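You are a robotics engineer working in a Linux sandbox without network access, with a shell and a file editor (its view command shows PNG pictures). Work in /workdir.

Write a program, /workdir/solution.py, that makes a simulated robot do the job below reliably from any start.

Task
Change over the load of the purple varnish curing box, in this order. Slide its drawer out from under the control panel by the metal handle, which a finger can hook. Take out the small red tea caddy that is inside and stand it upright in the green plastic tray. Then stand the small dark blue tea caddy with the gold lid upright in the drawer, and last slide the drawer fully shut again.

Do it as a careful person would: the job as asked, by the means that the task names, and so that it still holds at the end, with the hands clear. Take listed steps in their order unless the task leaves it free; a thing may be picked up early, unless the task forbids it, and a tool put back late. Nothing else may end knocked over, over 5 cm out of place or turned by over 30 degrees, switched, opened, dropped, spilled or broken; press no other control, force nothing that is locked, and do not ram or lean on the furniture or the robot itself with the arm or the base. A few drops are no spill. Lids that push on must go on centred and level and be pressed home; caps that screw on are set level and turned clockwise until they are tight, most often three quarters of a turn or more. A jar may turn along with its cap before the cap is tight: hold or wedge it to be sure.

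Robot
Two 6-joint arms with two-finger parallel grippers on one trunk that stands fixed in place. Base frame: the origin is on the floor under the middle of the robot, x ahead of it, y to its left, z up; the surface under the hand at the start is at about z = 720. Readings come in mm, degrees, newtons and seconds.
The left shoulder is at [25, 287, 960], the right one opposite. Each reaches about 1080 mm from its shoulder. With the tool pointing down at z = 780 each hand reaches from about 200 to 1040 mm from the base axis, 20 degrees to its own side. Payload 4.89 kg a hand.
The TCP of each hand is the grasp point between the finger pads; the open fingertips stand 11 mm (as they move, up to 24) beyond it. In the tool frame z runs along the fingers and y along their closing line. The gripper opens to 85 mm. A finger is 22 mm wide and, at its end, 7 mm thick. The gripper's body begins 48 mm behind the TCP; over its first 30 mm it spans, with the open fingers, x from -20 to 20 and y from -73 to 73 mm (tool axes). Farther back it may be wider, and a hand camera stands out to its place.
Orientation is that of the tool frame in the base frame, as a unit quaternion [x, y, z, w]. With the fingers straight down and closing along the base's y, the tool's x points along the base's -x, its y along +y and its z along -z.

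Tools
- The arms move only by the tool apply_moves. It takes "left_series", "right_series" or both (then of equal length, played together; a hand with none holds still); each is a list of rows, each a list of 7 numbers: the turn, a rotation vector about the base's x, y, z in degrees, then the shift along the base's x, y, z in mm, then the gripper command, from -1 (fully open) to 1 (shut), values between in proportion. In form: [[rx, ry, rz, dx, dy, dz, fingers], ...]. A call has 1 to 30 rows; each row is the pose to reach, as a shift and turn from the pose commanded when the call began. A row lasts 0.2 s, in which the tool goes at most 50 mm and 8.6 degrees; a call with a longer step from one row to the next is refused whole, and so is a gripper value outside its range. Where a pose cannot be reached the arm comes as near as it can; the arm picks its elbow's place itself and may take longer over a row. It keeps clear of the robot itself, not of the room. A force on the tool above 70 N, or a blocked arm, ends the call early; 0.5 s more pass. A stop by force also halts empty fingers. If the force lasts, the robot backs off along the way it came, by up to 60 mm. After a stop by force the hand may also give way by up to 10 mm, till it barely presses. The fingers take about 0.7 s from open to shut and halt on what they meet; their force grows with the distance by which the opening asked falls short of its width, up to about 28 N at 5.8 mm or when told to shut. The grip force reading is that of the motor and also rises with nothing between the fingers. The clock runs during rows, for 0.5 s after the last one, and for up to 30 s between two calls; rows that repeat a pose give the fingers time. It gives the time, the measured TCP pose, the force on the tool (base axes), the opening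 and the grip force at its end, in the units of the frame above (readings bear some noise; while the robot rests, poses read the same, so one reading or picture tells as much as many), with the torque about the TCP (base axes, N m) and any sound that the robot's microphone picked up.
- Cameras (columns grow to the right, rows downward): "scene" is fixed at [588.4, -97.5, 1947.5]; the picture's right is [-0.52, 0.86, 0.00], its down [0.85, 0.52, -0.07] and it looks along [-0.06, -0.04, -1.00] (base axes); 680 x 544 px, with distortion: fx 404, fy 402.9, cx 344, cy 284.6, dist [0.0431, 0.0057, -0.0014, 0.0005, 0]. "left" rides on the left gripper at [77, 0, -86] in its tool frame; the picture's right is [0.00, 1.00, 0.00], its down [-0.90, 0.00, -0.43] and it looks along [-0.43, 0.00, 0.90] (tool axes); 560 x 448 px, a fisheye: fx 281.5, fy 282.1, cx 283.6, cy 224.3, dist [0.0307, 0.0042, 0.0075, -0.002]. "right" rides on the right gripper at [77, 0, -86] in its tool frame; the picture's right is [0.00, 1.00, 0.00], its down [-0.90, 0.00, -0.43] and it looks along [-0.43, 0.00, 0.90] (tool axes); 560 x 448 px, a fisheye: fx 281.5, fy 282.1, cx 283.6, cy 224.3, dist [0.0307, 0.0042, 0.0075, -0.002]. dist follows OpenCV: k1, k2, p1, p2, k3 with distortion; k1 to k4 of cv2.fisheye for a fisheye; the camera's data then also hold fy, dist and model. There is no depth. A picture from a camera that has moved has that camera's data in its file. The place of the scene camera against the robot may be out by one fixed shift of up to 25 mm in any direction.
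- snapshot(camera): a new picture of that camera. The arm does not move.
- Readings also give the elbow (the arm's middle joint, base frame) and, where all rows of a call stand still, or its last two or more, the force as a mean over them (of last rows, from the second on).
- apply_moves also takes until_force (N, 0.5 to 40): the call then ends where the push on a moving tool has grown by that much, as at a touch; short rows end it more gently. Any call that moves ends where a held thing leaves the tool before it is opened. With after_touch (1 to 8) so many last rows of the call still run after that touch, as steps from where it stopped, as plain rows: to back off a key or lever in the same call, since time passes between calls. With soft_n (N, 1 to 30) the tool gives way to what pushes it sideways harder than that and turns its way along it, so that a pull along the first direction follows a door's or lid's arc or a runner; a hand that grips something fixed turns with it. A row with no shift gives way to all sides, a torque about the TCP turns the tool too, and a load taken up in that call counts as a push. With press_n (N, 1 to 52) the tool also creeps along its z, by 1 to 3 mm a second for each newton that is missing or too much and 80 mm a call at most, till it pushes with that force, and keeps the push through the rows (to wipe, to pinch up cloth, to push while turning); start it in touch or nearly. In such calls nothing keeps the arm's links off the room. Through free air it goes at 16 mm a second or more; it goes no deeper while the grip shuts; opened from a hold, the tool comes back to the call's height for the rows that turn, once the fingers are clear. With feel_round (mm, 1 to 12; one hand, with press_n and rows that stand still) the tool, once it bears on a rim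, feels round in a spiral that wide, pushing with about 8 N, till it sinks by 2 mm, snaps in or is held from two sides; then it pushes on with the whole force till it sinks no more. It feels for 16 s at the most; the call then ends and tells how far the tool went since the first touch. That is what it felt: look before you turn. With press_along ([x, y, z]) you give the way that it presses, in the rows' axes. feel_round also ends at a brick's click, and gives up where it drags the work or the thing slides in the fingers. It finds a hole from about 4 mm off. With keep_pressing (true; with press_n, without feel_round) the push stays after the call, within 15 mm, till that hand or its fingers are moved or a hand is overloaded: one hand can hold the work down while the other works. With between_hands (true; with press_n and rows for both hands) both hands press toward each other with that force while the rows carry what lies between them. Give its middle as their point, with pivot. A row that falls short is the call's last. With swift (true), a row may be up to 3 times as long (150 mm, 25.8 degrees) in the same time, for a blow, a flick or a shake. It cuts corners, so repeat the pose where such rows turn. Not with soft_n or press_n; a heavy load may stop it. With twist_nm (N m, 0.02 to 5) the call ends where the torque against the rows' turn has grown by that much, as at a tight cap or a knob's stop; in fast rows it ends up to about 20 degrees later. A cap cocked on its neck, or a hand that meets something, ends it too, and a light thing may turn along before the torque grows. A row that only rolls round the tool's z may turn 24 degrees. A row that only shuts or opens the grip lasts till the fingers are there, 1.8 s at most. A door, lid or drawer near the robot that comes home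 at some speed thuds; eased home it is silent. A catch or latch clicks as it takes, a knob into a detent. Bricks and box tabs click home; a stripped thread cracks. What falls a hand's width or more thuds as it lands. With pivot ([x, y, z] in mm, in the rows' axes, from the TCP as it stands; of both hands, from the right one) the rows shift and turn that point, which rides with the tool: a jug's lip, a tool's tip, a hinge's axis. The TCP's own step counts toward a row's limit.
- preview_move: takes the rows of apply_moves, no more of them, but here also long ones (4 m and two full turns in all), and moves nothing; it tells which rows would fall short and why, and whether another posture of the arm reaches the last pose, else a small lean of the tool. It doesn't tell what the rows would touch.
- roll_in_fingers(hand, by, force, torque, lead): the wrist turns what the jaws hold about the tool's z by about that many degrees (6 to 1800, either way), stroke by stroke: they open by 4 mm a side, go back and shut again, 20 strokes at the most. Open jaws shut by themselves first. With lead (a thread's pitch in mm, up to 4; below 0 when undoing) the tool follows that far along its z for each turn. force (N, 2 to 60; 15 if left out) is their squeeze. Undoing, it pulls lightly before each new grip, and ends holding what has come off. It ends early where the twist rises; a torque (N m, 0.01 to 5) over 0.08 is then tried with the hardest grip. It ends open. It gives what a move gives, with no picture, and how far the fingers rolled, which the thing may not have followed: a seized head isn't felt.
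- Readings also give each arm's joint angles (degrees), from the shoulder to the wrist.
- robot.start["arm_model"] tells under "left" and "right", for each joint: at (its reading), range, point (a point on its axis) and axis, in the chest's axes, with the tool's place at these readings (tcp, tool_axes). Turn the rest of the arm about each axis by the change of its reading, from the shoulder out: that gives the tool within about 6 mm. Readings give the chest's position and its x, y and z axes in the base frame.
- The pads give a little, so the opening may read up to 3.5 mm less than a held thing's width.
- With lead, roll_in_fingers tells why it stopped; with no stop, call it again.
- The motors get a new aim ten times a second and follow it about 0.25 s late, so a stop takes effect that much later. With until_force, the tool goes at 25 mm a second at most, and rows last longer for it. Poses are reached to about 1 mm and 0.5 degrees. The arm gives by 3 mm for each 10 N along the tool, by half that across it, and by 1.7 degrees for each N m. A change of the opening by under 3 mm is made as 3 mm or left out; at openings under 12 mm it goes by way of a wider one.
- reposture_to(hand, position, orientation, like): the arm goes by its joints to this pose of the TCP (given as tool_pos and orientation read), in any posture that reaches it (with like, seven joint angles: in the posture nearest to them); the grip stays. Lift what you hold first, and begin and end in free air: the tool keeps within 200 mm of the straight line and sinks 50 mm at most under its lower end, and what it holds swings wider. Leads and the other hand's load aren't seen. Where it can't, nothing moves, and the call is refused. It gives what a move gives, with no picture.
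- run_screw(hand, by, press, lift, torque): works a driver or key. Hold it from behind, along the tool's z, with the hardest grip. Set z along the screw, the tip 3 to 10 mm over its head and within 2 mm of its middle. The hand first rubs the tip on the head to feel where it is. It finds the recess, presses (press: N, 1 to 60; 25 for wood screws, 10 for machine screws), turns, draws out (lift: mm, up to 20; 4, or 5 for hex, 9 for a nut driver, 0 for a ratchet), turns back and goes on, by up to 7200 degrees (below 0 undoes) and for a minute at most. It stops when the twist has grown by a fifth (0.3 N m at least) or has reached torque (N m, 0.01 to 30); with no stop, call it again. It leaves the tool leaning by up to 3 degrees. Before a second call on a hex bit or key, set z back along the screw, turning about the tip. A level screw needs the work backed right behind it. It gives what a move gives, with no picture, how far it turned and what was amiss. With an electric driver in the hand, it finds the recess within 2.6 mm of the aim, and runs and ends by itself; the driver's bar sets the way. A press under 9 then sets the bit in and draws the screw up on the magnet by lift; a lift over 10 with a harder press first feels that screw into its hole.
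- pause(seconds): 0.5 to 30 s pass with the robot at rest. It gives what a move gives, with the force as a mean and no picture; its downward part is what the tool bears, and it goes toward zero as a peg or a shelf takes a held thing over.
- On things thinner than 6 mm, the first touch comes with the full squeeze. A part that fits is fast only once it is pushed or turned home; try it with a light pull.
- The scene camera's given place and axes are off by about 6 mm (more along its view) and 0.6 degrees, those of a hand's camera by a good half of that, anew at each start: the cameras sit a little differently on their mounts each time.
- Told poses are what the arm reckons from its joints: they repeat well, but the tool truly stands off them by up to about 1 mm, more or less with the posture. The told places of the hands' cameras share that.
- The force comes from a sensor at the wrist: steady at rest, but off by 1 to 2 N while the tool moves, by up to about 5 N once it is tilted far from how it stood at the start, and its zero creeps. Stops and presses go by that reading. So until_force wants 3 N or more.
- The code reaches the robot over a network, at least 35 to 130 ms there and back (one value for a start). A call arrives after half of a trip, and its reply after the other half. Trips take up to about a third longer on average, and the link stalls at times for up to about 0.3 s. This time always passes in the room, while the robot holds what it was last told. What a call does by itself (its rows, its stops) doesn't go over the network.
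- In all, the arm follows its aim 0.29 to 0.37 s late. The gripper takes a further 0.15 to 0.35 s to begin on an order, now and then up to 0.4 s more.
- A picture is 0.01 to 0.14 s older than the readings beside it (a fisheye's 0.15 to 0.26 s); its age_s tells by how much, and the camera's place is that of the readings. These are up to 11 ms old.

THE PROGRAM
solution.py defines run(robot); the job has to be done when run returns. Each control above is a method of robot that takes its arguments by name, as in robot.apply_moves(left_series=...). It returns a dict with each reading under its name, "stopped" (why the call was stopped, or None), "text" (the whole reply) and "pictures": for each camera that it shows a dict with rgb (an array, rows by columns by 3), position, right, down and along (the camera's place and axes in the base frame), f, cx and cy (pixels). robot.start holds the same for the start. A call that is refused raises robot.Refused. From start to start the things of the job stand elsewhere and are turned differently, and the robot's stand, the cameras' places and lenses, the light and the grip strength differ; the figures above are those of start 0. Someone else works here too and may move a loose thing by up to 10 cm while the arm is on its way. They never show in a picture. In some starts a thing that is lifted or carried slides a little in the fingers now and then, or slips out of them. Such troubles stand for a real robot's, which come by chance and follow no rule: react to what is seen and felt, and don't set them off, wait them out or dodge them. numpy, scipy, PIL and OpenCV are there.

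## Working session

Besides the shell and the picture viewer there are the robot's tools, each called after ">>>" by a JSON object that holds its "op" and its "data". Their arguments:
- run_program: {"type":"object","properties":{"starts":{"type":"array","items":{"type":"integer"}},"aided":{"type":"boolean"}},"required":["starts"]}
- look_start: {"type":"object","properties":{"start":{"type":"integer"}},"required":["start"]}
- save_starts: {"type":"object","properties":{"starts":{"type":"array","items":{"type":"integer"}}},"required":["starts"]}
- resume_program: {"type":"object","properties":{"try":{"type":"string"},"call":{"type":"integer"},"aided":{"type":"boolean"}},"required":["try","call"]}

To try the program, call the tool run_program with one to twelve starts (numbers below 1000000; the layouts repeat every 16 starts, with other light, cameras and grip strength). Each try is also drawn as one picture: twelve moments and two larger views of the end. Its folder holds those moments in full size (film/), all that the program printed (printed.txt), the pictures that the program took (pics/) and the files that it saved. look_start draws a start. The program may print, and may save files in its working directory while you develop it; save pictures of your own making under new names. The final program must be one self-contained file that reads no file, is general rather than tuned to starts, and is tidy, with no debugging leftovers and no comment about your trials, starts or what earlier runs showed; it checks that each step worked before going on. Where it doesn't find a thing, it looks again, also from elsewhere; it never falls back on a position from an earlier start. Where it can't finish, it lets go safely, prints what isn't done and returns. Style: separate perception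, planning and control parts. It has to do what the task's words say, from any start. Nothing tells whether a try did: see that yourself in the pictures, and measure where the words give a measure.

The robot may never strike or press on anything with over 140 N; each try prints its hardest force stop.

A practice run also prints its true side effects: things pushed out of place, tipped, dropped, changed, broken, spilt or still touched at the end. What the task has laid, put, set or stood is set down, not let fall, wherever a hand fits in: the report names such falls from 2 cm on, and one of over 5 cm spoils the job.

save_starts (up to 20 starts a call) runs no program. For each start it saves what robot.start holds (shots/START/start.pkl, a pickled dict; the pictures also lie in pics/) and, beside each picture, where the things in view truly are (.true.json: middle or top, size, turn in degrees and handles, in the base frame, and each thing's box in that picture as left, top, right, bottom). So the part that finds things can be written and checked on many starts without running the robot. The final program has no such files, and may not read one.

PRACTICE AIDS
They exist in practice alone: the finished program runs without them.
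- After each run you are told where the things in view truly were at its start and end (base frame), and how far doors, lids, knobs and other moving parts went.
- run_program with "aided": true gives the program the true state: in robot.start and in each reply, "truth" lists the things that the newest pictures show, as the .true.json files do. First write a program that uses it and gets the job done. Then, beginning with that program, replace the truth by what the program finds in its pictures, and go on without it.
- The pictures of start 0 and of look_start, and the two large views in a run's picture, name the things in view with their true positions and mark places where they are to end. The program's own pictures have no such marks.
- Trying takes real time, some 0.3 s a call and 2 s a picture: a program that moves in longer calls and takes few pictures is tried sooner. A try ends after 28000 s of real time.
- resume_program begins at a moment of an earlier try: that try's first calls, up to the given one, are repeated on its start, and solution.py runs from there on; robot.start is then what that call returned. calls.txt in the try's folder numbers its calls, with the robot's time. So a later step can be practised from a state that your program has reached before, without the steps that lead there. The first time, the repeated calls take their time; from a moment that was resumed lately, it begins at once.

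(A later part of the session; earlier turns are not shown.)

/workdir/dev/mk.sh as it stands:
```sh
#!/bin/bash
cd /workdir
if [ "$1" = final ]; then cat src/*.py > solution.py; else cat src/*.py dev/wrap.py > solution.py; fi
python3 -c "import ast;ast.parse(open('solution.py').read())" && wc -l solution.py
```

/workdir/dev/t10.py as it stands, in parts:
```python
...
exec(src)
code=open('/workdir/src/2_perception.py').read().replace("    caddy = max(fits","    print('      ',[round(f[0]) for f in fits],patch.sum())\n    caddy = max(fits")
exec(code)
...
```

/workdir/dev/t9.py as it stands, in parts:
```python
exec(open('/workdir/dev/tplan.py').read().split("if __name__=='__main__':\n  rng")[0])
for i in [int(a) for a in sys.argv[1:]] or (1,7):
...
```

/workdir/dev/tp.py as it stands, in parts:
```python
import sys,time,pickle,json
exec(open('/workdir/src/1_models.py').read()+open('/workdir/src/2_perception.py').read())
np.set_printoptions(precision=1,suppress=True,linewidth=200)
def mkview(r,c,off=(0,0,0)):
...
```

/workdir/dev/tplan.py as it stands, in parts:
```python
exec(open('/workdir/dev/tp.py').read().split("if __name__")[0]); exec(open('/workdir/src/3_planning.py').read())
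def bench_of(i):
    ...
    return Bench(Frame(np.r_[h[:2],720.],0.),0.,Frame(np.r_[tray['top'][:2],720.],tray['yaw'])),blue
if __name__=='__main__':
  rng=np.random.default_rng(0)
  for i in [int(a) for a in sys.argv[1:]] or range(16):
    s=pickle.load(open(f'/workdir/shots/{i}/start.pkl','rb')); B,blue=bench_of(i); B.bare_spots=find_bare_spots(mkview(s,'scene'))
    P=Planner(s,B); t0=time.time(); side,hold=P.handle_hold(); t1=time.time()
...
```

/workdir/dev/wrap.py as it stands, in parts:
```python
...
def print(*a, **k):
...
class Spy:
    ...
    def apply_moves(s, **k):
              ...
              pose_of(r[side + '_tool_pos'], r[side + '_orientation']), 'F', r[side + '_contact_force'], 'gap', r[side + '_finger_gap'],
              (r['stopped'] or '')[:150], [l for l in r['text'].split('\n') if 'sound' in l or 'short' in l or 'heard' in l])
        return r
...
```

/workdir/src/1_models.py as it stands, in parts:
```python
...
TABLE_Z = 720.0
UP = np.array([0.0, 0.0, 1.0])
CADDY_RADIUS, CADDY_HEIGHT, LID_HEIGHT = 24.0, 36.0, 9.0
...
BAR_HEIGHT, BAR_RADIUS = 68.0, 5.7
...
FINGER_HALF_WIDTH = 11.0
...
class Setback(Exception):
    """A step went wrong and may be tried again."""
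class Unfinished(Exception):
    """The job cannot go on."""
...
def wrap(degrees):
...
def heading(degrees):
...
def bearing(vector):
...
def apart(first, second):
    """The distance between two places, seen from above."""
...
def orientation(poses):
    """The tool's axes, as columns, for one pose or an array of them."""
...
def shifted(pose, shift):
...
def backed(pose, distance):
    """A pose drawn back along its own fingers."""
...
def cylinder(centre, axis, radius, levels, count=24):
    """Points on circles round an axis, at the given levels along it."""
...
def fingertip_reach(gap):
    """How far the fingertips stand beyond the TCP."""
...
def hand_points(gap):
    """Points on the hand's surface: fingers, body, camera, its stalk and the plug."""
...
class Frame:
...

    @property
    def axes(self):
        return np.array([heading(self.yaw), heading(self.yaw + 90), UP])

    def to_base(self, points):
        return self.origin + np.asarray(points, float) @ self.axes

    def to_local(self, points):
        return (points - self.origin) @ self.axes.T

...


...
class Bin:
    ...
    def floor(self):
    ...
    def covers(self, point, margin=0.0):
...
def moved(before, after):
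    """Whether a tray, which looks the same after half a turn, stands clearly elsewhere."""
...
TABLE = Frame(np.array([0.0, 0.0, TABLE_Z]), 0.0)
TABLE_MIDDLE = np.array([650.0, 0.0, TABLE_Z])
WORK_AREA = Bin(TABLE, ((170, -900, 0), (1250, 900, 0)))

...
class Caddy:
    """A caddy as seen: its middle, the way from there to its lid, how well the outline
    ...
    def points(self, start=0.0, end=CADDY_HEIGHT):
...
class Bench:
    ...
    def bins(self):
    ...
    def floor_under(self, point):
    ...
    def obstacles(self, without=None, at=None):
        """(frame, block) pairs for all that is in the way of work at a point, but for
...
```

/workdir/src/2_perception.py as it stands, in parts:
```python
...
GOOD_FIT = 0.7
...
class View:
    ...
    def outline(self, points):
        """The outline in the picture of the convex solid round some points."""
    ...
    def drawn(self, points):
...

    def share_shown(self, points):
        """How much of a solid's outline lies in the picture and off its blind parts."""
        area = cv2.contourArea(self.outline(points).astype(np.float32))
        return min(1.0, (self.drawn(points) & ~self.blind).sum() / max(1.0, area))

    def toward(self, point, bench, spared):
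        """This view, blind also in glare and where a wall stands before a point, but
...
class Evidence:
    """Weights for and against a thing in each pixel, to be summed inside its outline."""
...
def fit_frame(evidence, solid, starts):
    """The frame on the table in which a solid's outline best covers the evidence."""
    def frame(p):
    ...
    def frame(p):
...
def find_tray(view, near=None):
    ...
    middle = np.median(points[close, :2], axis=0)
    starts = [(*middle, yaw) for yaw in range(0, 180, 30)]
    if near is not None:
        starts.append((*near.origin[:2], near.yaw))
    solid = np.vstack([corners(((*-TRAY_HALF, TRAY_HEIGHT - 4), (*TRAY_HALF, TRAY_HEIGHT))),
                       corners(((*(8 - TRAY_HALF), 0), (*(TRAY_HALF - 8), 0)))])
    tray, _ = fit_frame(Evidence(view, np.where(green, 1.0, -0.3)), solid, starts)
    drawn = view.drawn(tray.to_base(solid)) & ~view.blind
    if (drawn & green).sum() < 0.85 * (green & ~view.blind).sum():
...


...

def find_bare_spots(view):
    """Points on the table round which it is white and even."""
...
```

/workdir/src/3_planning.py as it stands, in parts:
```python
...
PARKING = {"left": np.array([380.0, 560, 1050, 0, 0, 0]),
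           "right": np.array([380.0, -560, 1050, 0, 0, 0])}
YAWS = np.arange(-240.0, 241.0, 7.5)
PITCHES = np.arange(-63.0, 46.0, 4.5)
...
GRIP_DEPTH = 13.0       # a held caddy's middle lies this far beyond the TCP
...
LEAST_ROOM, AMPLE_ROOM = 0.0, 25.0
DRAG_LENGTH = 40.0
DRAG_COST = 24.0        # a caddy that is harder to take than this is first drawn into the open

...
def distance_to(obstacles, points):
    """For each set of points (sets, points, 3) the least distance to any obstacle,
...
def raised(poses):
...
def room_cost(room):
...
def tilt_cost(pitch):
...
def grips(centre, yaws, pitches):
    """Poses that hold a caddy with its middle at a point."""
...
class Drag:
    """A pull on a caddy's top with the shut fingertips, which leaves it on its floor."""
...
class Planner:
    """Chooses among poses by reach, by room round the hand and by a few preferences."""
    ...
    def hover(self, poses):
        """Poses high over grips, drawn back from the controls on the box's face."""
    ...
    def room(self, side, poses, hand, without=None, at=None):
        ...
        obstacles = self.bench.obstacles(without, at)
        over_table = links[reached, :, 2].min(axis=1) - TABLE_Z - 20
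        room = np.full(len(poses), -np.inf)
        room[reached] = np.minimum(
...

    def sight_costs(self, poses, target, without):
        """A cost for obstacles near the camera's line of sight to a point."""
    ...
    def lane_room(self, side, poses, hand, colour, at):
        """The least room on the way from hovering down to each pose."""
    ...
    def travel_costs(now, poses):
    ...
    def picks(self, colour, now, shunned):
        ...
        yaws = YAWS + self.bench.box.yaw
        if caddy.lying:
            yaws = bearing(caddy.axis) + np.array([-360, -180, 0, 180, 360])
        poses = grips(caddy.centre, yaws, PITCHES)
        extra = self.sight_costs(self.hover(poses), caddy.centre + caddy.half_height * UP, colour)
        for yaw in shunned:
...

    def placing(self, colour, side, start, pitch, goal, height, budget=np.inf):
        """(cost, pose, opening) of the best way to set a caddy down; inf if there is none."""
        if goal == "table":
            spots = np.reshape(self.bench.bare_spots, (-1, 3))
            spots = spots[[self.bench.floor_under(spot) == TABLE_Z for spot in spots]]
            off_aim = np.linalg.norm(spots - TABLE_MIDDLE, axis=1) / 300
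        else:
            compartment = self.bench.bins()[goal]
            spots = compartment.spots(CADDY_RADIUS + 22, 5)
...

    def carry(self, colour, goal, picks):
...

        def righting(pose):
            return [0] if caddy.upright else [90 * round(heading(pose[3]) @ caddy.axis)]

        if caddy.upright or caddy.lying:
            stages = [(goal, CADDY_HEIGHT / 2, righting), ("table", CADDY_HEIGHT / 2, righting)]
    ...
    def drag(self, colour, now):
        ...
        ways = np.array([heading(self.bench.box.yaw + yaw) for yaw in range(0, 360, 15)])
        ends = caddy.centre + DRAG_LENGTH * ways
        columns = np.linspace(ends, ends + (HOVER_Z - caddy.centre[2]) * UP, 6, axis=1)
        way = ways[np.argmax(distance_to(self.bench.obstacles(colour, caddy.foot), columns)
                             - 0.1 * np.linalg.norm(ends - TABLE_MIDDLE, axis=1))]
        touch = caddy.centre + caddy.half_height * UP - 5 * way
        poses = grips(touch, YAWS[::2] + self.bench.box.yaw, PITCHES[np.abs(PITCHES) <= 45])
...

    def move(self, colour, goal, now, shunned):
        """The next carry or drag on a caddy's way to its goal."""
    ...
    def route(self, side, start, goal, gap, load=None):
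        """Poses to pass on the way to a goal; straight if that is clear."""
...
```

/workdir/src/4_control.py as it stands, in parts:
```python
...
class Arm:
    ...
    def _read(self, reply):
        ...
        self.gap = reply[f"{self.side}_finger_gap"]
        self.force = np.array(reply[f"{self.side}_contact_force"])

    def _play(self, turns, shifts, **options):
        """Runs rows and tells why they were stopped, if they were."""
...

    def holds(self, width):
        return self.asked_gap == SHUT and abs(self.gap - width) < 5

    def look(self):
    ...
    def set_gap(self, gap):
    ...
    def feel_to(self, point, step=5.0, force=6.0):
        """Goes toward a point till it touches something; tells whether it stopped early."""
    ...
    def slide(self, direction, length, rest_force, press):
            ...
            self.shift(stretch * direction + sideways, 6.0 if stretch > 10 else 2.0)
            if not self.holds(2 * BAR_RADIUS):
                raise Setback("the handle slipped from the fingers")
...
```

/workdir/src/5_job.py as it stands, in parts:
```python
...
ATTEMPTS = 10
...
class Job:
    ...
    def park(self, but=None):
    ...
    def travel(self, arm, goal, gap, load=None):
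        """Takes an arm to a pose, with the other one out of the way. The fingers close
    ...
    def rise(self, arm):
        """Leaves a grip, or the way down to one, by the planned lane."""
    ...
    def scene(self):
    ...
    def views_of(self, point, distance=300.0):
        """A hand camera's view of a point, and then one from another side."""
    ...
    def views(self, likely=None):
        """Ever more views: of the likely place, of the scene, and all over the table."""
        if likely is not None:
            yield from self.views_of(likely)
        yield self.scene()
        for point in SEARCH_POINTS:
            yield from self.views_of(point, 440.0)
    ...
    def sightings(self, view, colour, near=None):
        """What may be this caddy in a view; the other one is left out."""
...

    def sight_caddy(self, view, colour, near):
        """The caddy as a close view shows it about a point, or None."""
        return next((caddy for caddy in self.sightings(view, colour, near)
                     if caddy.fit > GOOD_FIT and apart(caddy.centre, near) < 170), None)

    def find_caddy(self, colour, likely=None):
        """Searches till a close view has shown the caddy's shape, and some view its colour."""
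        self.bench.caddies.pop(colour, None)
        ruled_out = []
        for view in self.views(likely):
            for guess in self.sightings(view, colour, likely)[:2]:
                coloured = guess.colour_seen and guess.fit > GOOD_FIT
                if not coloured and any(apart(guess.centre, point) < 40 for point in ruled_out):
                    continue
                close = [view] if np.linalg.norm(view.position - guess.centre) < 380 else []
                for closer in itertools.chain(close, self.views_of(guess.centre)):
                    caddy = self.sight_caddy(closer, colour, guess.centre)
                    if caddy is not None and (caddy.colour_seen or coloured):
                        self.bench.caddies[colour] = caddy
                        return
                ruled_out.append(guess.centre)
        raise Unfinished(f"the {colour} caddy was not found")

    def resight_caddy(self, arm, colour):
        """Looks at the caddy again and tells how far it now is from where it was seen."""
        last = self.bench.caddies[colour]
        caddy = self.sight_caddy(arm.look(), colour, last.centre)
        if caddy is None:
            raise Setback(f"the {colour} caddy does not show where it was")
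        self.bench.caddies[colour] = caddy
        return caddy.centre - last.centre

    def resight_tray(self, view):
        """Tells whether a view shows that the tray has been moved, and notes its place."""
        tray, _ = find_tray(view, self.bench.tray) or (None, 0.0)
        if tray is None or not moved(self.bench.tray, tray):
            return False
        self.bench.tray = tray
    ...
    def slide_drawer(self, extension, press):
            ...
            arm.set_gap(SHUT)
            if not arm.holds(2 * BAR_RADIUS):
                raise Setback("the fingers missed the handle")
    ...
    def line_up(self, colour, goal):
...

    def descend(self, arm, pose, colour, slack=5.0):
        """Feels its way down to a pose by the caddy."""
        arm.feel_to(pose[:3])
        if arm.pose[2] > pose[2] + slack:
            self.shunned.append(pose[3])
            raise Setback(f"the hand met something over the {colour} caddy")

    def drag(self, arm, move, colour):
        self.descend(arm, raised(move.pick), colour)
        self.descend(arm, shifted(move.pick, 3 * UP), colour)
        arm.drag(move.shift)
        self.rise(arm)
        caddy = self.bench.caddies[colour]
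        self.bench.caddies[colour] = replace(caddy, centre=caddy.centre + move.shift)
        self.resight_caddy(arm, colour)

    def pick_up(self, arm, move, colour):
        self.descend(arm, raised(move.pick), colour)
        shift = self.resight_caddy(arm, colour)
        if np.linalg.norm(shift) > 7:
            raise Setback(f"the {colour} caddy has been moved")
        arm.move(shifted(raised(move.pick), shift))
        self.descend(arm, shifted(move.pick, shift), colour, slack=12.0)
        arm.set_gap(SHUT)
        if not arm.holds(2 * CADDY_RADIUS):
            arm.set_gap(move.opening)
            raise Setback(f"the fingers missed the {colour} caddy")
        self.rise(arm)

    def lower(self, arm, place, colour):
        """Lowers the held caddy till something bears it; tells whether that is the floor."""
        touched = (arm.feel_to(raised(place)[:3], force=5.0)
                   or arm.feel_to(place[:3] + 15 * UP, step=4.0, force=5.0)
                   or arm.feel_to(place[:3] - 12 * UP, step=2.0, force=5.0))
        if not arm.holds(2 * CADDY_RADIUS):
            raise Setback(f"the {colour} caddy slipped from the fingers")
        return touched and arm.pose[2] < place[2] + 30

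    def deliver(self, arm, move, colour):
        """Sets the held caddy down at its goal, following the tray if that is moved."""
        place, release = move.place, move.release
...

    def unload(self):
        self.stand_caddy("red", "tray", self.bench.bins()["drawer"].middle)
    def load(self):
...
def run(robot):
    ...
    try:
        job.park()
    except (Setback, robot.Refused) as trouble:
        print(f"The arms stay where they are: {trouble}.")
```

```bash
cd /workdir && python3 - <<'E'
p='src/2_perception.py'; s=open(p).read()
s=s.replace('''def find_bare_spots(view):''','''def shows_gone(view, caddy, colour, bench):
    """Whether a view shows something else in much of the place where a caddy was."""
    own = view.masks["gold"] | view.masks[colour] | view.masks["print"]
    other = ~own & ~view.toward(caddy.centre, bench, spared=own).blind
    place = view.drawn(caddy.points())
    return (place & other).sum() > 0.4 * view.area(caddy.points())


def find_bare_spots(view):''')
s=s.replace('''    def share_shown(self, points):
        """How much of a solid's outline lies in the picture and off its blind parts."""
        area = cv2.contourArea(self.outline(points).astype(np.float32))
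        return min(1.0, (self.drawn(points) & ~self.blind).sum() / max(1.0, area))
''','''    def area(self, points):
        return max(1.0, cv2.contourArea(self.outline(points).astype(np.float32)))

    def share_shown(self, points):
        """How much of a solid's outline lies in the picture and off its blind parts."""
        return min(1.0, (self.drawn(points) & ~self.blind).sum() / self.area(points))
''')
s=s.replace('''    place = view.drawn(caddy.points())
    return (place & other).sum() > 0.4 * view.area(caddy.points())''','''    return (view.drawn(caddy.points()) & other).sum() > 0.4 * view.area(caddy.points())''')
s=s.replace('''    starts = [(*middle, yaw) for yaw in range(0, 180, 30)]
    if near is not None:
        starts.append((*near.origin[:2], near.yaw))
''','')
s=s.replace('''    tray, _ = fit_frame(Evidence(view, np.where(green, 1.0, -0.3)), solid, starts)
''','''    evidence = Evidence(view, np.where(green, 1.0, -0.3))
    tray, score = fit_frame(evidence, solid, [(*middle, yaw) for yaw in range(0, 180, 30)])
    if near is not None:
        as_before, its_score = fit_frame(evidence, solid, [(*near.origin[:2], near.yaw)])
        tray = as_before if its_score > 0.97 * score else tray
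''')
open(p,'w').write(s)

p='src/3_planning.py'; s=open(p).read()
s=s.replace('''            yaws = bearing(caddy.axis) + np.array([-360, -180, 0, 180, 360])
''','''            yaws = bearing(caddy.axis) + np.arange(-360, 361, 90)
''')
s=s.replace('''            spots = np.reshape(self.bench.bare_spots, (-1, 3))
            spots = spots[[self.bench.floor_under(spot) == TABLE_Z for spot in spots]]
            off_aim = np.linalg.norm(spots - TABLE_MIDDLE, axis=1) / 300
''','''            spots = np.reshape(self.bench.bare_spots, (-1, 3))
            elbow_room = np.vstack([cylinder(50 * UP, UP, radius, [0]) for radius in (80, 200)])
            room = distance_to(self.bench.obstacles(colour), spots[:, None] + elbow_room)
            off_aim = np.linalg.norm(spots - TABLE_MIDDLE, axis=1) / 300 + (100 - room) / 25
''')
s=s.replace('''        def righting(pose):
            return [0] if caddy.upright else [90 * round(heading(pose[3]) @ caddy.axis)]
''','''        def righting(pose):
            along = round(heading(pose[3]) @ caddy.axis)
            return [90 * along] if along or caddy.upright else []
''')
s=s.replace('''        ends = caddy.centre + DRAG_LENGTH * ways
''','''        if caddy.lying:
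            ways = np.array([caddy.axis, -caddy.axis])      # any other way it would roll back
        ends = caddy.centre + DRAG_LENGTH * ways
''')
s=s.replace("TABLE_Z - 20\n","TABLE_Z - 30\n")
open(p,'w').write(s)

p='src/4_control.py'; s=open(p).read()
s=s.replace('''        self.force = np.array(reply[f"{self.side}_contact_force"])
''','''        self.force = np.array(reply[f"{self.side}_contact_force"])
        self.leaning = "leant on" in reply["text"]
''')
s=s.replace('''    def holds(self, width):
        return self.asked_gap == SHUT and abs(self.gap - width) < 5
''','''    @property
    def holds_bar(self):
        return self.asked_gap == SHUT and abs(self.gap - 2 * BAR_RADIUS) < 5

    @property
    def holds_caddy(self):
        return self.asked_gap == SHUT and CADDY_HEIGHT - 8 < self.gap < 2 * CADDY_RADIUS + 8
''')
s=s.replace("self.holds(2 * BAR_RADIUS)","self.holds_bar")
open(p,'w').write(s)

p='src/5_job.py'; s=open(p).read()
s=s.replace("arm.holds(2 * BAR_RADIUS)","arm.holds_bar")
s=s.replace('''        """Ever more views: of the likely place, of the scene, and all over the table."""
        if likely is not None:
            yield from self.views_of(likely)
        yield self.scene()
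''','''        """Ever more views: of the likely place, the scene, the bins and all the table."""
        if likely is not None:
            yield from self.views_of(likely)
        yield self.scene()
        for compartment in self.bench.bins().values():
            yield from self.views_of(compartment.middle)
''')
a=s.index("    def sight_caddy("); b=s.index("    def resight_tray(")
s=s[:a]+'''    def sight_caddy(self, view, colour, near):
        """The caddy as a close view shows it about a point, or None."""
        for caddy in self.sightings(view, colour, near):
            if caddy.fit > GOOD_FIT and apart(caddy.centre, near) < (170 if caddy.colour_seen else 60):
                return caddy
        return None

    def find_caddy(self, colour, likely=None):
        """Searches till a close view has shown the caddy's shape, and some view its
        colour. Gives that close view."""
        self.bench.caddies.pop(colour, None)
        ruled_out = []
        for view in self.views(likely):
            for guess in self.sightings(view, colour, likely)[:2]:
                coloured = guess.colour_seen and guess.fit > GOOD_FIT
                if not coloured and any(apart(guess.centre, point) < 40 for point in ruled_out):
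                    continue
                close = [view] if np.linalg.norm(view.position - guess.centre) < 380 else []
                for closer in itertools.chain(close, self.views_of(guess.centre)):
                    caddy = self.sight_caddy(closer, colour, guess.centre)
                    if caddy is not None and (caddy.colour_seen or coloured):
                        self.bench.caddies[colour] = caddy
                        return closer
                ruled_out.append(guess.centre)
        raise Unfinished(f"the {colour} caddy was not found")

    def resight_caddy(self, arm, colour):
        """Looks at the caddy again and tells how far it now is from where it was seen.
        A view in which its place is hidden changes nothing."""
        last, view = self.bench.caddies[colour], arm.look()
        caddy = self.sight_caddy(view, colour, last.centre)
        if caddy is None and shows_gone(view, last, colour, self.bench):
            raise Setback(f"the {colour} caddy is no longer where it was")
        self.bench.caddies[colour] = caddy or last
        return self.bench.caddies[colour].centre - last.centre

'''+s[b:]
a=s.index("    def descend("); b=s.index("    def unload(")
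s=s[:a]+'''    def descend(self, arm, pose, colour, slack=5.0):
        """Feels its way down to a pose by the caddy."""
        arm.feel_to(pose[:3])
        if arm.leaning or arm.pose[2] > pose[2] + slack:
            self.shunned.append(pose[3])
            raise Setback(f"the arm met something over the {colour} caddy")

    def check_hold(self, arm, colour):
        """Notes that the caddy has come along with the hand, and checks that it is held."""
        held = backed(arm.pose, -GRIP_DEPTH)[:3]
        below = np.r_[held[:2], self.bench.floor_under(held) + CADDY_HEIGHT / 2]
        self.bench.caddies[colour] = Caddy(below, UP)
        if not arm.holds_caddy:
            raise Setback(f"the {colour} caddy slipped from the fingers")

    def drag(self, arm, move, colour):
        self.descend(arm, raised(move.pick), colour)
        self.descend(arm, shifted(move.pick, 3 * UP), colour)
        arm.drag(move.shift)

    def pick_up(self, arm, move, colour):
        self.descend(arm, raised(move.pick), colour)
        shift = self.resight_caddy(arm, colour)
        if np.linalg.norm(shift) > 7:
            raise Setback(f"the {colour} caddy has been moved")
        arm.move(shifted(raised(move.pick), shift))
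        self.descend(arm, shifted(move.pick, shift), colour, slack=12.0)
        arm.set_gap(SHUT)
        if not arm.holds_caddy:
            arm.set_gap(move.opening)
            raise Setback(f"the fingers missed the {colour} caddy")
        self.rise(arm)
        self.check_hold(arm, colour)

    def lower(self, arm, place, colour):
        """Lowers the held caddy till something bears it; tells whether that is the floor."""
        touched = (arm.feel_to(raised(place)[:3], force=5.0)
                   or arm.feel_to(place[:3] + 15 * UP, step=4.0, force=5.0)
                   or arm.feel_to(place[:3] - 12 * UP, step=2.0, force=5.0))
        self.check_hold(arm, colour)
        return touched and arm.pose[2] < place[2] + 30

    def deliver(self, arm, move, colour):
        """Sets the held caddy down at its goal, following the tray if that is moved."""
        place, release = move.place, move.release
        for _ in range(ATTEMPTS // 2):
            self.travel(arm, self.planner.hover(place), SHUT, colour)
            self.check_hold(arm, colour)
            if move.goal == "tray" and self.resight_tray(arm.look()):
                _, place, release = self.planner.placing(colour, arm.side, arm.pose, place[5],
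                                                         move.goal, move.height)
                if place is None:
                    break
            elif self.lower(arm, place, colour):
                arm.set_gap(release)
                return
            else:
                self.rise(arm)
        raise Setback(f"the {colour} caddy found no clear place in the {move.goal}")

    def put_back(self, arm, move, colour):
        self.rise(arm)
        self.travel(arm, self.planner.hover(move.pick), SHUT, colour)
        self.lower(arm, move.pick, colour)
        arm.set_gap(move.opening)

    def advance(self, colour, goal):
        """Makes one move with a caddy and leaves the hand empty and clear. Tells whether
        that move has set it down in its goal."""
        move = self.line_up(colour, goal)
        arm = self.arms[move.side]
        try:
            if isinstance(move, Drag):
                self.drag(arm, move, colour)
                return False
            self.pick_up(arm, move, colour)
            self.deliver(arm, move, colour)
            return move.goal == goal
        finally:
            if arm.holds_caddy:
                self.put_back(arm, move, colour)
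            self.rise(arm)

    def let_go(self):
        """Lowers whatever a hand still holds till something bears it, and leaves it there."""
        for arm in self.arms.values():
            if arm.holds_caddy:
                arm.feel_to(np.r_[arm.pose[:2], TABLE_Z], force=5.0)
                arm.set_gap(arm.gap + 10)
                self.rise(arm)

    def stand_caddy(self, colour, goal, likely=None):
        """Moves a caddy, and finds it anew after each move, till it is seen upright in
        its goal. Only a caddy that was set down there counts, not one that fell in."""
        self.shunned = []
        self.find_caddy(colour, likely)
        for _ in range(ATTEMPTS):
            try:
                set_down = self.advance(colour, goal)
            except Setback as setback:
                print(f"Setback: {setback}.")
                set_down = False
                self.let_go()
            view = self.find_caddy(colour, self.bench.caddies[colour].centre)
            if set_down and goal == "tray":
                self.resight_tray(view)
            caddy, compartment = self.bench.caddies[colour], self.bench.bins()[goal]
            if set_down and caddy.upright and compartment.covers(caddy.centre, CADDY_RADIUS - 8):
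                return
        raise Unfinished(f"the {colour} caddy could not be stood in the {goal}")

'''+s[b:]
s=s.replace('''    try:
        job.park()
''','''    try:
        job.let_go()
        job.park()
''')
open(p,'w').write(s)

p='dev/wrap.py'; s=open(p).read()
s=s.replace("if 'sound' in l or 'short' in l or 'heard' in l])","if l and not l.startswith(('left_','right_','chest','clock','left joints','right joints','stopped'))])\n        if 'leant' in r['text']: print('Leaving? LEANT', s.n, [l for l in r['text'].split('\\n') if 'leant' in l])")
open(p,'w').write(s)
E
python3 -c "
import pickle; s=pickle.load(open('/workdir/shots/0/start.pkl','rb')); print(s.keys()); print(s['text'])"
cat > dev/t11.py <<'E'
exec(open('/workdir/dev/tplan.py').read().split("if __name__=='__main__':\n  rng")[0])
from multiprocessing import Pool
def one(i):
  rng=np.random.default_rng(i); out=[]
  s=pickle.load(open(f'/workdir/shots/{i}/start.pkl','rb')); B,blue=bench_of(i); B.bare_spots=find_bare_spots(mkview(s,'scene')); B.extension=200.; P=Planner(s,B)
  for k in range(6):
    ax=[-UP,heading(rng.uniform(-180,180))][k%2]; c=Caddy(np.zeros(3),ax); where=['drawer','tray','table'][k//2]
    if where=='table': p=blue+np.r_[rng.uniform(-60,60,2),0]; p[2]=720
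    else:
        b=B.bins()[where]; lo,hi=np.array(b.block,float); hi[0]=min(hi[0],245)
        q=np.clip(rng.uniform(lo[:2]-20,hi[:2]+20),lo[:2]+30,hi[:2]-30); p=b.frame.to_base((*q,lo[2]))
    col=['red','blue'][rng.integers(2)]; goal={'red':'tray','blue':'drawer'}[col]
    B.caddies={col:Caddy(p+c.half_height*UP,ax)}; B.caddies.update({'blue':Caddy(blue+(0,-130,0),UP)} if col=='red' else {'red':Caddy(B.bins()['tray'].middle+(0,0,18),UP)} if where!='tray' else {})
    now=dict(PARKING); log=[]; t0=time.time(); ok=False
    for n in range(8):
        c=B.caddies[col]
        try:
            m=P.move(col,goal,now,[]); P.route(m.side,now[m.side],P.hover(m.pick),m.opening)
            if isinstance(m,Drag): B.caddies[col]=replace(c,centre=c.centre+m.shift); log.append('D'); continue
            P.route(m.side,P.hover(m.pick),P.hover(m.place),47,col)
        except Setback as e: log.append(str(e)); break
        R=orientation(m.place)@orientation(m.pick).T; a=R@c.axis; a=np.round(a,6)
        B.caddies[col]=Caddy(backed(m.place,-GRIP_DEPTH)[:3],a); log.append('%s%d>%d %s%s'%(m.side[0],m.pick[5],m.place[5],m.goal,m.place[:2].round() if m.goal=='table' else ''))
        now=dict(PARKING); now[m.side]=P.hover(m.place)
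        if m.goal==goal: ok=a[2]>.9; break
    out.append('%d %s %s %s %s %s | %s %.0fs'%(i,'ok ' if ok else 'BAD',col,where,'inv' if k%2==0 else 'lie',p.round(),' | '.join(log),time.time()-t0))
  return out
if __name__=='__main__':
  with Pool(2) as p:
    for o in p.imap(one,[int(a) for a in sys.argv[1:]] or range(16)): print('\n'.join(o),flush=True)
E
time python3 dev/t11.py
```

```text
dict_keys(['stopped', 'text', 'clock', 'left_tool_pos', 'left_orientation', 'left_contact_force', 'left_ft_torque', 'left_finger_gap', 'left_grasp_force', 'left_joint angles', 'left_elbow', 'right_tool_pos', 'right_orientation', 'right_contact_force', 'right_ft_torque', 'right_finger_gap', 'right_grasp_force', 'right_joint angles', 'right_elbow', 'chest position', 'chest axes', 'pictures', 'arm_model'])
clock: 0.0
left_tool_pos: [538.6, 155.8, 1012.1]
left_orientation: [0.0, 1.0, 0.0, 0.001]
left_contact_force: [0.0, 0.0, 0.0]
left_ft_torque: [0.0, 0.0, 0.0]
left_finger_gap: 85.1
left_grasp_force: 0.0
left_joint angles: [14.7, 7.9, 0.0, 101.0, 109.0, 90.0, 14.7]
left_elbow: [115.0, 398.0, 1381.0]
right_tool_pos: [608.6, -363.3, 1065.5]
right_orientation: [0.0, 1.0, -0.002, 0.0]
right_contact_force: [0.0, 0.0, 0.0]
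right_ft_torque: [0.0, 0.0, 0.0]
right_finger_gap: 85.1
right_grasp_force: 0.1
right_joint angles: [-8.1, 6.8, 0.0, 94.2, 101.0, 90.2, -8.1]
right_elbow: [110.0, -420.1, 1381.9]
chest position: [-0.1, 0.0, 959.8]
chest axes: [[1.0, -0.0002, 0.0], [0.0002, 1.0, 0.0], [0.0, 0.0, 1.0]]
0 ok  red drawer inv [885. -64. 752.] | D | l-54>36 table[ 648. -239.] | l-45>45 tray 11s
0 ok  red drawer lie [1004.   85.  752.] | l31>31 table[ 647. -236.] | l45>-45 tray 6s
0 ok  red tray inv [401.   2. 724.] | r36>-54 table[ 664. -232.] | r45>-45 tray 9s
0 ok  blue tray lie [ 264. -106.  724.] | D | r0>0 table[ 823. -467.] | r45>-45 drawer 8s
0 ok  red table inv [ 909. -308.  720.] | r40>-49 table[ 663. -233.] | r45>-45 tray 8s
0 ok  blue table lie [ 939. -409.  720.] | r0>0 table[ 823. -467.] | r-63>27 drawer 10s
1 ok  blue drawer inv [1004.  -64.  752.] | D | l40>-49 table[603. 459.] | l45>-45 drawer 11s
1 ok  blue drawer lie [921. 157. 752.] | D | l13>13 table[596. 469.] | l-45>45 drawer 9s
1 ok  blue tray inv [463.  39. 724.] | l36>-54 table[606. 463.] | l45>-45 drawer 9s
1 ok  blue tray lie [305.  21. 724.] | l-58>31 drawer 5s
1 ok  red table inv [ 651. -526.  720.] | r-49>40 table[592. 460.] | l-45>45 tray 8s
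1 ok  red table lie [ 628. -452.  720.] | r45>-45 tray 4s
2 BAD red drawer inv [842. 153. 752.] | D | r-49>40 table[1044. -694.] | r40>40 table[1044. -694.] | r40>40 table[1044. -694.] | r40>40 table[1044. -694.] | r40>40 table[1044. -694.] | r40>40 table[1044. -694.] | r40>40 table[1044. -694.] 8s
2 BAD red drawer lie [941. -52. 752.] | l45>45 table[ 652. -108.] | r9>9 table[ 991. -350.] | r9>9 table[ 991. -350.] | r9>9 table[ 991. -350.] | r9>9 table[ 991. -350.] | r9>9 table[ 991. -350.] | r9>9 table[ 991. -350.] | r9>9 table[ 991. -350.] 6s
2 BAD red tray inv [359. -60. 724.] | r-45>45 table[1042. -704.] | r40>40 table[1042. -703.] | r40>40 table[1042. -703.] | r40>40 table[1042. -703.] | r40>40 table[1042. -703.] | r40>40 table[1042. -703.] | r40>40 table[1042. -703.] | r40>40 table[1042. -703.] 6s
2 ok  blue tray lie [351.  -9. 724.] | r-22>-22 table[ 714. -586.] | r45>-45 drawer 12s
2 ok  blue table inv [ 779. -348.  720.] | r40>-49 table[ 720. -583.] | r45>-45 drawer 9s
2 ok  blue table lie [ 725. -422.  720.] | r-45>45 drawer 10s
3 ok  blue drawer inv [828.  99. 752.] | D | r-49>40 table[ 879. -458.] | r45>-45 drawer 15s
3 ok  blue drawer lie [873.  -7. 752.] | r4>4 table[ 879. -467.] | r45>-45 drawer 8s
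3 BAD red tray inv [372.   1. 724.] | r36>-54 table[1044. -475.] | r27>27 table[1045. -463.] | r27>27 table[1045. -463.] | r27>27 table[1045. -463.] | r27>27 table[1045. -463.] | r27>27 table[1045. -463.] | r27>27 table[1045. -463.] | r27>27 table[1045. -463.] 5s
3 ok  red tray lie [ 283. -100.  724.] | r-45>45 tray 2s
3 BAD red table inv [ 782. -378.  720.] | r-45>45 table[1043. -472.] | r27>27 table[1045. -470.] | r27>27 table[1045. -470.] | r27>27 table[1045. -470.] | r27>27 table[1045. -470.] | r27>27 table[1045. -470.] | r27>27 table[1045. -470.] | r27>27 table[1045. -470.] 4s
3 ok  blue table lie [ 702. -412.  720.] | r45>-45 drawer 8s
4 ok  blue drawer inv [941. 164. 752.] | l45>-45 table[ 601. -225.] | r45>-45 drawer 10s
4 BAD red drawer lie [910. 149. 752.] | D | D | D | D | D | D | D | D 12s
4 ok  red tray inv [352. 203. 724.] | l45>-45 table[ 598. -224.] | r45>-45 tray 8s
4 ok  blue tray lie [272.  80. 724.] | l-45>45 drawer 11s
4 ok  blue table inv [ 508. -319.  720.] | r-45>45 table[ 588. -232.] | r-63>27 drawer 7s
4 ok  blue table lie [ 537. -350.  720.] | r45>-45 drawer 9s
5 BAD blue drawer inv [954.  55. 752.] | r31>-58 table[ 990. -456.] | r9>9 table[ 991. -467.] | r9>9 table[ 991. -467.] | r9>9 table[ 991. -467.] | r9>9 table[ 991. -467.] | r9>9 table[ 991. -467.] | r9>9 table[ 991. -467.] | r9>9 table[ 991. -467.] 4s
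5 ok  red drawer lie [862.  20. 752.] | r27>-63 tray 4s
5 BAD red tray inv [383. -70. 724.] | D | r-49>40 table[ 990. -474.] | r9>9 table[ 991. -466.] | r9>9 table[ 991. -466.] | r9>9 table[ 991. -466.] | r9>9 table[ 991. -466.] | r9>9 table[ 991. -466.] | r9>9 table[ 991. -466.] 7s
5 ok  blue tray lie [352.  16. 724.] | r-22>-22 table[ 432. -701.] | r-45>45 drawer 14s
5 BAD blue table inv [ 841. -635.  720.] | r-45>45 table[ 988. -474.] | r13>13 table[ 991. -469.] | r13>13 table[ 991. -469.] | r13>13 table[ 991. -469.] | r13>13 table[ 991. -469.] | r13>13 table[ 991. -469.] | r13>13 table[ 991. -469.] | r13>13 table[ 991. -469.] 4s
5 ok  red table lie [ 747. -615.  720.] | r-45>45 tray 7s
6 BAD blue drawer inv [852.   7. 752.] | r27>-63 table[ 989. -477.] | r9>9 table[ 991. -466.] | r9>9 table[ 991. -466.] | r9>9 table[ 991. -466.] | r9>9 table[ 991. -466.] | r9>9 table[ 991. -466.] | r9>9 table[ 991. -466.] | r9>9 table[ 991. -466.] 5s
6 ok  red drawer lie [919. 107. 752.] | l9>9 table[ 595. -116.] | r45>-45 tray 5s
6 BAD blue tray inv [274.  78. 724.] | r-45>45 table[ 984. -464.] | r9>9 table[ 991. -466.] | r9>9 table[ 991. -466.] | r9>9 table[ 991. -466.] | r9>9 table[ 991. -466.] | r9>9 table[ 991. -466.] | r9>9 table[ 991. -466.] | r9>9 table[ 991. -466.] 4s
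6 BAD red tray lie [472. 182. 724.] | D | D | D | D | D | D | D | D 12s
6 BAD red table inv [ 837. -550.  720.] | r-45>45 table[1044. -474.] | r27>27 table[1045. -463.] | r27>27 table[1045. -463.] | r27>27 table[1045. -463.] | r27>27 table[1045. -463.] | r27>27 table[1045. -463.] | r27>27 table[1045. -463.] | r27>27 table[1045. -463.] 3s
6 ok  red table lie [ 795. -481.  720.] | r45>-45 tray 5s
7 ok  blue drawer inv [904.  90. 752.] | r36>-54 table[ 775. -460.] | r45>-45 drawer 10s
7 ok  red drawer lie [ 904. -114.  752.] | D | r18>18 table[ 876. -468.] | r40>-49 tray 5s
7 ok  blue tray inv [ 312. -167.  724.] | r45>-45 table[ 767. -476.] | r45>-45 drawer 12s
7 ok  red tray lie [285.   6. 724.] | r45>-45 tray 10s
7 ok  blue table inv [ 620. -471.  720.] | r-45>45 table[ 757. -467.] | r27>-63 drawer 3s
7 ok  blue table lie [ 673. -564.  720.] | r45>-45 drawer 11s
8 BAD blue drawer inv [1004.  -59.  752.] | r27>-63 table[ 495. -467.] | r0>0 table[ 483. -467.] | r0>0 table[ 483. -467.] | r0>0 table[ 483. -467.] | r0>0 table[ 483. -467.] | r0>0 table[ 483. -467.] | r0>0 table[ 483. -467.] | r0>0 table[ 483. -467.] 2s
8 ok  blue drawer lie [913. -20. 752.] | r13>13 table[ 481. -469.] | l45>-45 drawer 8s
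8 ok  blue tray inv [347. 133. 724.] | l45>-45 table[ 485. -458.] | r45>-45 drawer 12s
8 ok  red tray lie [280. 134. 724.] | D | r-4>-4 table[ 541. -350.] | r45>-45 tray 7s
8 ok  red table inv [ 651. -473.  720.] | r40>-49 table[ 549. -355.] | r45>-45 tray 7s
8 ok  blue table lie [ 678. -395.  720.] | r45>-45 drawer 8s
9 ok  blue drawer inv [889.  84. 752.] | r27>-63 table[ 828. -456.] | r45>-45 drawer 11s
9 ok  blue drawer lie [1004.  164.  752.] | D | D | D | D | r-36>-36 table[ 817. -463.] | r-49>40 drawer 14s
9 ok  blue tray inv [502. -52. 724.] | r40>-49 table[ 827. -476.] | r45>-45 drawer 11s
9 BAD red tray lie [ 471. -133.  724.] | D | there is no clear way to take the red caddy 3s
9 ok  blue table inv [ 802. -341.  720.] | r-45>45 table[ 817. -460.] | r31>-58 table[ 822. -456.] | r-9>-9 drawer 11s
9 ok  blue table lie [ 797. -345.  720.] | r-63>27 drawer 11s
10 ok  blue drawer inv [873. 158. 752.] | D | r27>-63 table[ 665. -582.] | r45>-45 drawer 11s
10 ok  red drawer lie [873. 112. 752.] | l-4>-4 table[ 484. -350.] | r-54>36 tray 7s
10 BAD red tray inv [512. -32. 724.] | r36>-54 table[ 989. -476.] | r9>9 table[ 991. -466.] | r9>9 table[ 991. -466.] | r9>9 table[ 991. -466.] | r9>9 table[ 991. -466.] | r9>9 table[ 991. -466.] | r9>9 table[ 991. -466.] | r9>9 table[ 991. -466.] 5s
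10 ok  blue tray lie [466. -52. 724.] | r4>4 table[ 766. -466.] | r-63>27 drawer 10s
10 ok  blue table inv [ 698. -437.  720.] | r-45>45 table[ 757. -467.] | r27>-63 table[ 761. -477.] | r-18>-18 drawer 10s
10 ok  blue table lie [ 695. -427.  720.] | r45>-45 drawer 8s
11 ok  blue drawer inv [938.  83. 752.] | r-49>40 table[ 484. -458.] | r-63>27 drawer 12s
11 BAD red drawer lie [1004.  -64.  752.] | there is no clear way to take the red caddy 1s
11 ok  blue tray inv [538. -54. 724.] | r45>-45 table[ 486. -476.] | r45>-45 drawer 16s
11 ok  red tray lie [450.  -0. 724.] | l-45>45 tray 8s
11 BAD red table inv [ 869. -475.  720.] | r40>-49 table[ 493. -467.] | r0>0 table[ 483. -467.] | r0>0 table[ 483. -467.] | r0>0 table[ 483. -467.] | r0>0 table[ 483. -467.] | r0>0 table[ 483. -467.] | r0>0 table[ 483. -467.] | r0>0 table[ 483. -467.] 3s
11 ok  blue table lie [ 840. -437.  720.] | r45>-45 drawer 7s
12 BAD red drawer inv [954. -52. 752.] | r45>-45 table[1045. -358.] | r27>27 table[1045. -347.] | r27>27 table[1045. -347.] | r27>27 table[1045. -347.] | r27>27 table[1045. -347.] | r27>27 table[1045. -347.] | r27>27 table[1045. -347.] | r27>27 table[1045. -347.] 3s
12 ok  red drawer lie [826. 106. 752.] | D | l-13>-13 table[ 372. -348.] | r45>-45 tray 10s
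12 ok  blue tray inv [484. 134. 724.] | D | r36>-54 table[ 773. -575.] | r45>-45 drawer 20s
12 ok  red tray lie [280. -27. 724.] | D | r-9>-9 table[ 767. -585.] | r40>-49 tray 10s
12 ok  blue table inv [ 925. -581.  720.] | r45>-45 table[ 775. -580.] | r45>-45 drawer 9s
12 ok  blue table lie [ 894. -557.  720.] | r36>-54 drawer 3s
13 ok  blue drawer inv [1004.  152.  752.] | l45>-45 table[ 490. -344.] | r27>-63 table[ 492. -342.] | l4>4 drawer 10s
13 ok  red drawer lie [1004.   87.  752.] | l40>-49 tray 1s
13 ok  blue tray inv [293.   5. 724.] | D | r-49>40 table[ 480. -358.] | r-63>27 drawer 23s
13 ok  red tray lie [462. 175. 724.] | l4>4 table[ 482. -234.] | r45>-45 tray 9s
13 ok  blue table inv [ 676. -342.  720.] | r40>-49 table[ 493. -350.] | l45>-45 drawer 8s
13 ok  red table lie [ 687. -374.  720.] | r45>-45 tray 7s
14 ok  red drawer inv [856. 116. 752.] | r27>-63 table[ 937. -362.] | r40>-49 tray 9s
14 ok  blue drawer lie [900. 136. 752.] | r-27>-27 table[ 820. -588.] | r45>-45 drawer 9s
14 ok  blue tray inv [427.  94. 724.] | r27>-63 table[ 829. -573.] | r45>-45 drawer 17s
14 ok  blue tray lie [389.  34. 724.] | r0>0 table[ 823. -583.] | r45>-45 drawer 9s
14 ok  blue table inv [1009. -537.  720.] | r45>-45 table[ 830. -577.] | r45>-45 drawer 11s
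14 ok  blue table lie [ 984. -508.  720.] | r45>-45 drawer 6s
15 ok  red drawer inv [954. -51. 752.] | r27>-63 table[ 935. -478.] | r40>-49 tray 7s
15 ok  red drawer lie [823.  72. 752.] | l-18>-18 table[ 430. -348.] | l-45>45 tray 8s
15 ok  red tray inv [439. -13. 724.] | r36>-54 table[ 935. -477.] | r40>-49 tray 9s
15 ok  blue tray lie [411. -29. 724.] | r-45>45 drawer 17s
15 BAD red table inv [ 654. -378.  720.] | r-45>45 table[ 927. -467.] | r0>0 table[ 937. -467.] | r0>0 table[ 937. -467.] | r0>0 table[ 937. -467.] | r0>0 table[ 937. -467.] | r0>0 table[ 937. -467.] | r0>0 table[ 937. -467.] | r0>0 table[ 937. -467.] 5s
15 ok  red table lie [ 660. -385.  720.] | r-54>36 tray 7s
real	6m59.061s
user	13m1.824s
sys	0m10.925s
```

```bash
cd /workdir && python3 - <<'E'
p='src/3_planning.py'; s=open(p).read()
old=s[s.index("            elbow_room = "):s.index("        else:\n            compartment")]
s=s.replace(old,'''            round_about = np.vstack([cylinder(50 * UP, UP, radius, [0]) for radius in (80, 200)])
            room = distance_to(self.bench.obstacles(colour), spots[:, None] + round_about)
            reach = np.linalg.norm((spots - self.chains[side].points[0])[:, :2], axis=1)
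            off_aim = ((reach - EASY_REACH) / 40) ** 2 + np.maximum(0.0, 50 - room) / 10
''')
s=s.replace('''DRAG_LENGTH = 40.0
''','''EASY_REACH = 530.0      # this far from an arm's foot its hand can tip to any side
DRAG_LENGTH = 40.0
''')
old=s[s.index("    def drag(self"):s.index("        touch = caddy.centre")]
s=s.replace(old,'''    def openness(self, colour, start, ends):
        """The mean room round each of some places to which a caddy may be drawn."""
        rings = ends[:, None] + cylinder(np.zeros(3), UP, 45, [0], 12)
        columns = np.linspace(rings, rings + 130 * UP, 6, axis=2).reshape(-1, 6, 3)
        room = distance_to(self.bench.obstacles(colour, start), columns)
        return np.minimum(room, 40).reshape(len(ends), -1).mean(axis=1)

    def drag(self, colour, now):
        """The drag that takes a caddy farthest into the open, or None."""
        caddy = self.bench.caddies[colour]
        ways = np.array([heading(self.bench.box.yaw + yaw) for yaw in range(0, 360, 15)])
        if caddy.lying:
            ways = np.array([caddy.axis, -caddy.axis])      # any other way it would roll back
        gains = (self.openness(colour, caddy.foot, caddy.centre + DRAG_LENGTH * ways)
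                 - self.openness(colour, caddy.foot, caddy.centre[None]))
        if gains.max() < 2:
            return None
        way = ways[np.argmax(gains)]
''')
open(p,'w').write(s)
p='src/1_models.py'; s=open(p).read()
s=s.replace("TABLE_MIDDLE = np.array([650.0, 0.0, TABLE_Z])\n","")
open(p,'w').write(s)
p='dev/t11.py'; s=open(p).read()
s=s.replace("B.bare_spots=find_bare_spots(mkview(s,'scene'))","B.bare_spots=[q for q in WORK_AREA.spots(200,13) if q[1]<-300 and apart(q,blue)>150]")
s=s.replace("Caddy(blue+(0,-130,0),UP)} if col=='red'","Caddy(blue+(0,-130*(where=='table'),0),UP)} if col=='red'")
s=s.replace("p.round(),","np.r_[p.round(),bearing(ax)],")
open(p,'w').write(s)
E
grep -n TABLE_MIDDLE src/*; (time python3 dev/t11.py) > /tmp/t11.txt 2>&1; grep -c " ok " /tmp/t11.txt; grep -v " ok " /tmp/t11.txt | cut -c1-260
```

```text
92
4 BAD red drawer lie [910.  149.  752.   38.6] | there is no clear way to take the red caddy 0s
6 BAD red tray lie [472.  182.  724.  126.1] | D | there is no clear way to take the red caddy 2s
9 BAD red tray lie [ 471.  -133.   724.  -156.5] | D | there is no clear way to take the red caddy 2s
11 BAD red drawer lie [1004.   -64.   752.  -126.7] | there is no clear way to take the red caddy 0s

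real	7m23.212s
user	13m52.655s
sys	0m10.762s
```

```bash
cd /workdir && python3 - <<'E'
p='src/3_planning.py'; s=open(p).read()
old=s[s.index("    def drag(self"):s.index("    def move(self")]
s=s.replace(old,'''    def drag_along(self, colour, way, now):
        """The best drag of a caddy in one direction, or None."""
        caddy = self.bench.caddies[colour]
        touch = caddy.centre + caddy.half_height * UP - (10 if caddy.lying else 5) * way
        poses = grips(touch, YAWS[::2] + self.bench.box.yaw, PITCHES[np.abs(PITCHES) <= 45])
        for pose, tool in zip(poses, orientation(poses)):
            lowest_edge = (-FINGER_HALF_WIDTH * np.sign(tool[2, 0]), 0, fingertip_reach(SHUT))
            pose[:3] = touch - tool @ lowest_edge
        best, least = None, np.inf
        for side in self.chains:
            room = np.minimum(*(self.lane_room(side, end, hand_points(SHUT), colour, caddy.foot)
                                for end in (poses, shifted(poses, DRAG_LENGTH * way))))
            costs = (room_cost(room) + tilt_cost(poses[:, 5]) + self.travel_costs(now[side], poses)
                     + self.sight_costs(self.hover(poses), touch, colour))
            if costs.min() < least:
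                best, least = Drag(side, poses[np.argmin(costs)], DRAG_LENGTH * way), costs.min()
        return best

    def drag(self, colour, now):
        """The drag that takes a caddy farthest into the open, or None."""
        caddy = self.bench.caddies[colour]
        ways = np.array([heading(self.bench.box.yaw + yaw) for yaw in range(0, 360, 30)])
        shifts = DRAG_LENGTH * ways
        if caddy.lying:     # it rolls half as far as the fingertips go
            shifts = (shifts + np.outer(shifts @ caddy.axis, caddy.axis)) / 2
        gains = (self.openness(colour, caddy.foot, caddy.centre + shifts)
                 - self.openness(colour, caddy.foot, caddy.centre[None]))
        drags = (self.drag_along(colour, ways[i], now) for i in np.argsort(-gains) if gains[i] > 1)
        return next(filter(None, drags), None)

''')
open(p,'w').write(s)
E
(time python3 dev/t11.py 4 6 9 11) > /tmp/t11.txt 2>&1; cat /tmp/t11.txt | cut -c1-200; dev/mk.sh
```

```text
4 ok  blue drawer inv [ 941.  164.  752. -180.] | l45>-45 table[ 375. -342.] | r-4>-4 table[ 484. -701.] | r45>-45 drawer 12s
4 ok  red drawer lie [910.  149.  752.   38.6] | D | r-31>-31 table[ 478. -704.] | r45>-45 tray 8s
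4 ok  red tray inv [ 352.  203.  724. -180.] | r36>-54 table[ 486. -690.] | r45>-45 tray 8s
4 ok  blue tray lie [272.   80.  724.   -8.2] | l-45>45 drawer 12s
4 ok  blue table inv [ 508. -319.  720. -180.] | r-45>45 table[ 474. -700.] | r45>-45 drawer 12s
4 ok  blue table lie [ 537. -350.  720. -116.] | r45>-45 drawer 9s
6 ok  blue drawer inv [ 852.    7.  752. -180.] | r27>-63 table[ 608. -467.] | r45>-45 drawer 10s
6 ok  red drawer lie [919.  107.  752.  175.5] | r-36>-36 table[ 480. -693.] | r-45>45 tray 3s
6 ok  blue tray inv [ 274.   78.  724. -180.] | r-49>40 table[ 589. -464.] | r-45>45 drawer 9s
6 ok  red tray lie [472.  182.  724.  126.1] | D | r40>40 table[ 477. -705.] | r40>-49 tray 8s
6 ok  red table inv [ 837. -550.  720. -180.] | r-45>45 table[ 591. -357.] | r-54>36 tray 10s
6 ok  red table lie [ 795. -481.  720.  126.] | r45>-45 tray 5s
9 ok  blue drawer inv [ 889.   84.  752. -180.] | r27>-63 table[ 608. -467.] | r45>-45 drawer 8s
9 ok  blue drawer lie [1004.   164.   752.    77.8] | D | D | l9>9 table[ 368. -349.] | r45>-45 drawer 13s
9 ok  blue tray inv [ 502.  -52.  724. -180.] | r40>-49 table[ 606. -470.] | r45>-45 drawer 8s
9 ok  red tray lie [ 471.  -133.   724.  -156.5] | D | r31>31 table[ 481. -694.] | r45>-45 tray 7s
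9 ok  blue table inv [ 802. -341.  720. -180.] | r40>-49 table[ 607. -467.] | r45>-45 drawer 7s
9 ok  blue table lie [ 797.  -345.   720.   -72.3] | r-63>27 drawer 11s
11 ok  blue drawer inv [ 938.   83.  752. -180.] | r-49>40 table[ 598. -458.] | r-63>27 drawer 13s
11 ok  red drawer lie [1004.   -64.   752.  -126.7] | D | l31>31 table[ 365. -346.] | l27>-63 tray 3s
11 ok  blue tray inv [ 538.  -54.  724. -180.] | r45>-45 table[ 599. -476.] | r45>-45 drawer 12s
11 ok  red tray lie [450.   -0.  724.    4.1] | l-45>45 tray 8s
11 ok  red table inv [ 869. -475.  720. -180.] | r40>-49 table[ 607. -350.] | r45>-45 tray 8s
11 ok  blue table lie [ 840. -437.  720.  114.] | r45>-45 drawer 7s

real	1m52.127s
user	3m27.455s
sys	0m2.672s
1586 solution.py
```

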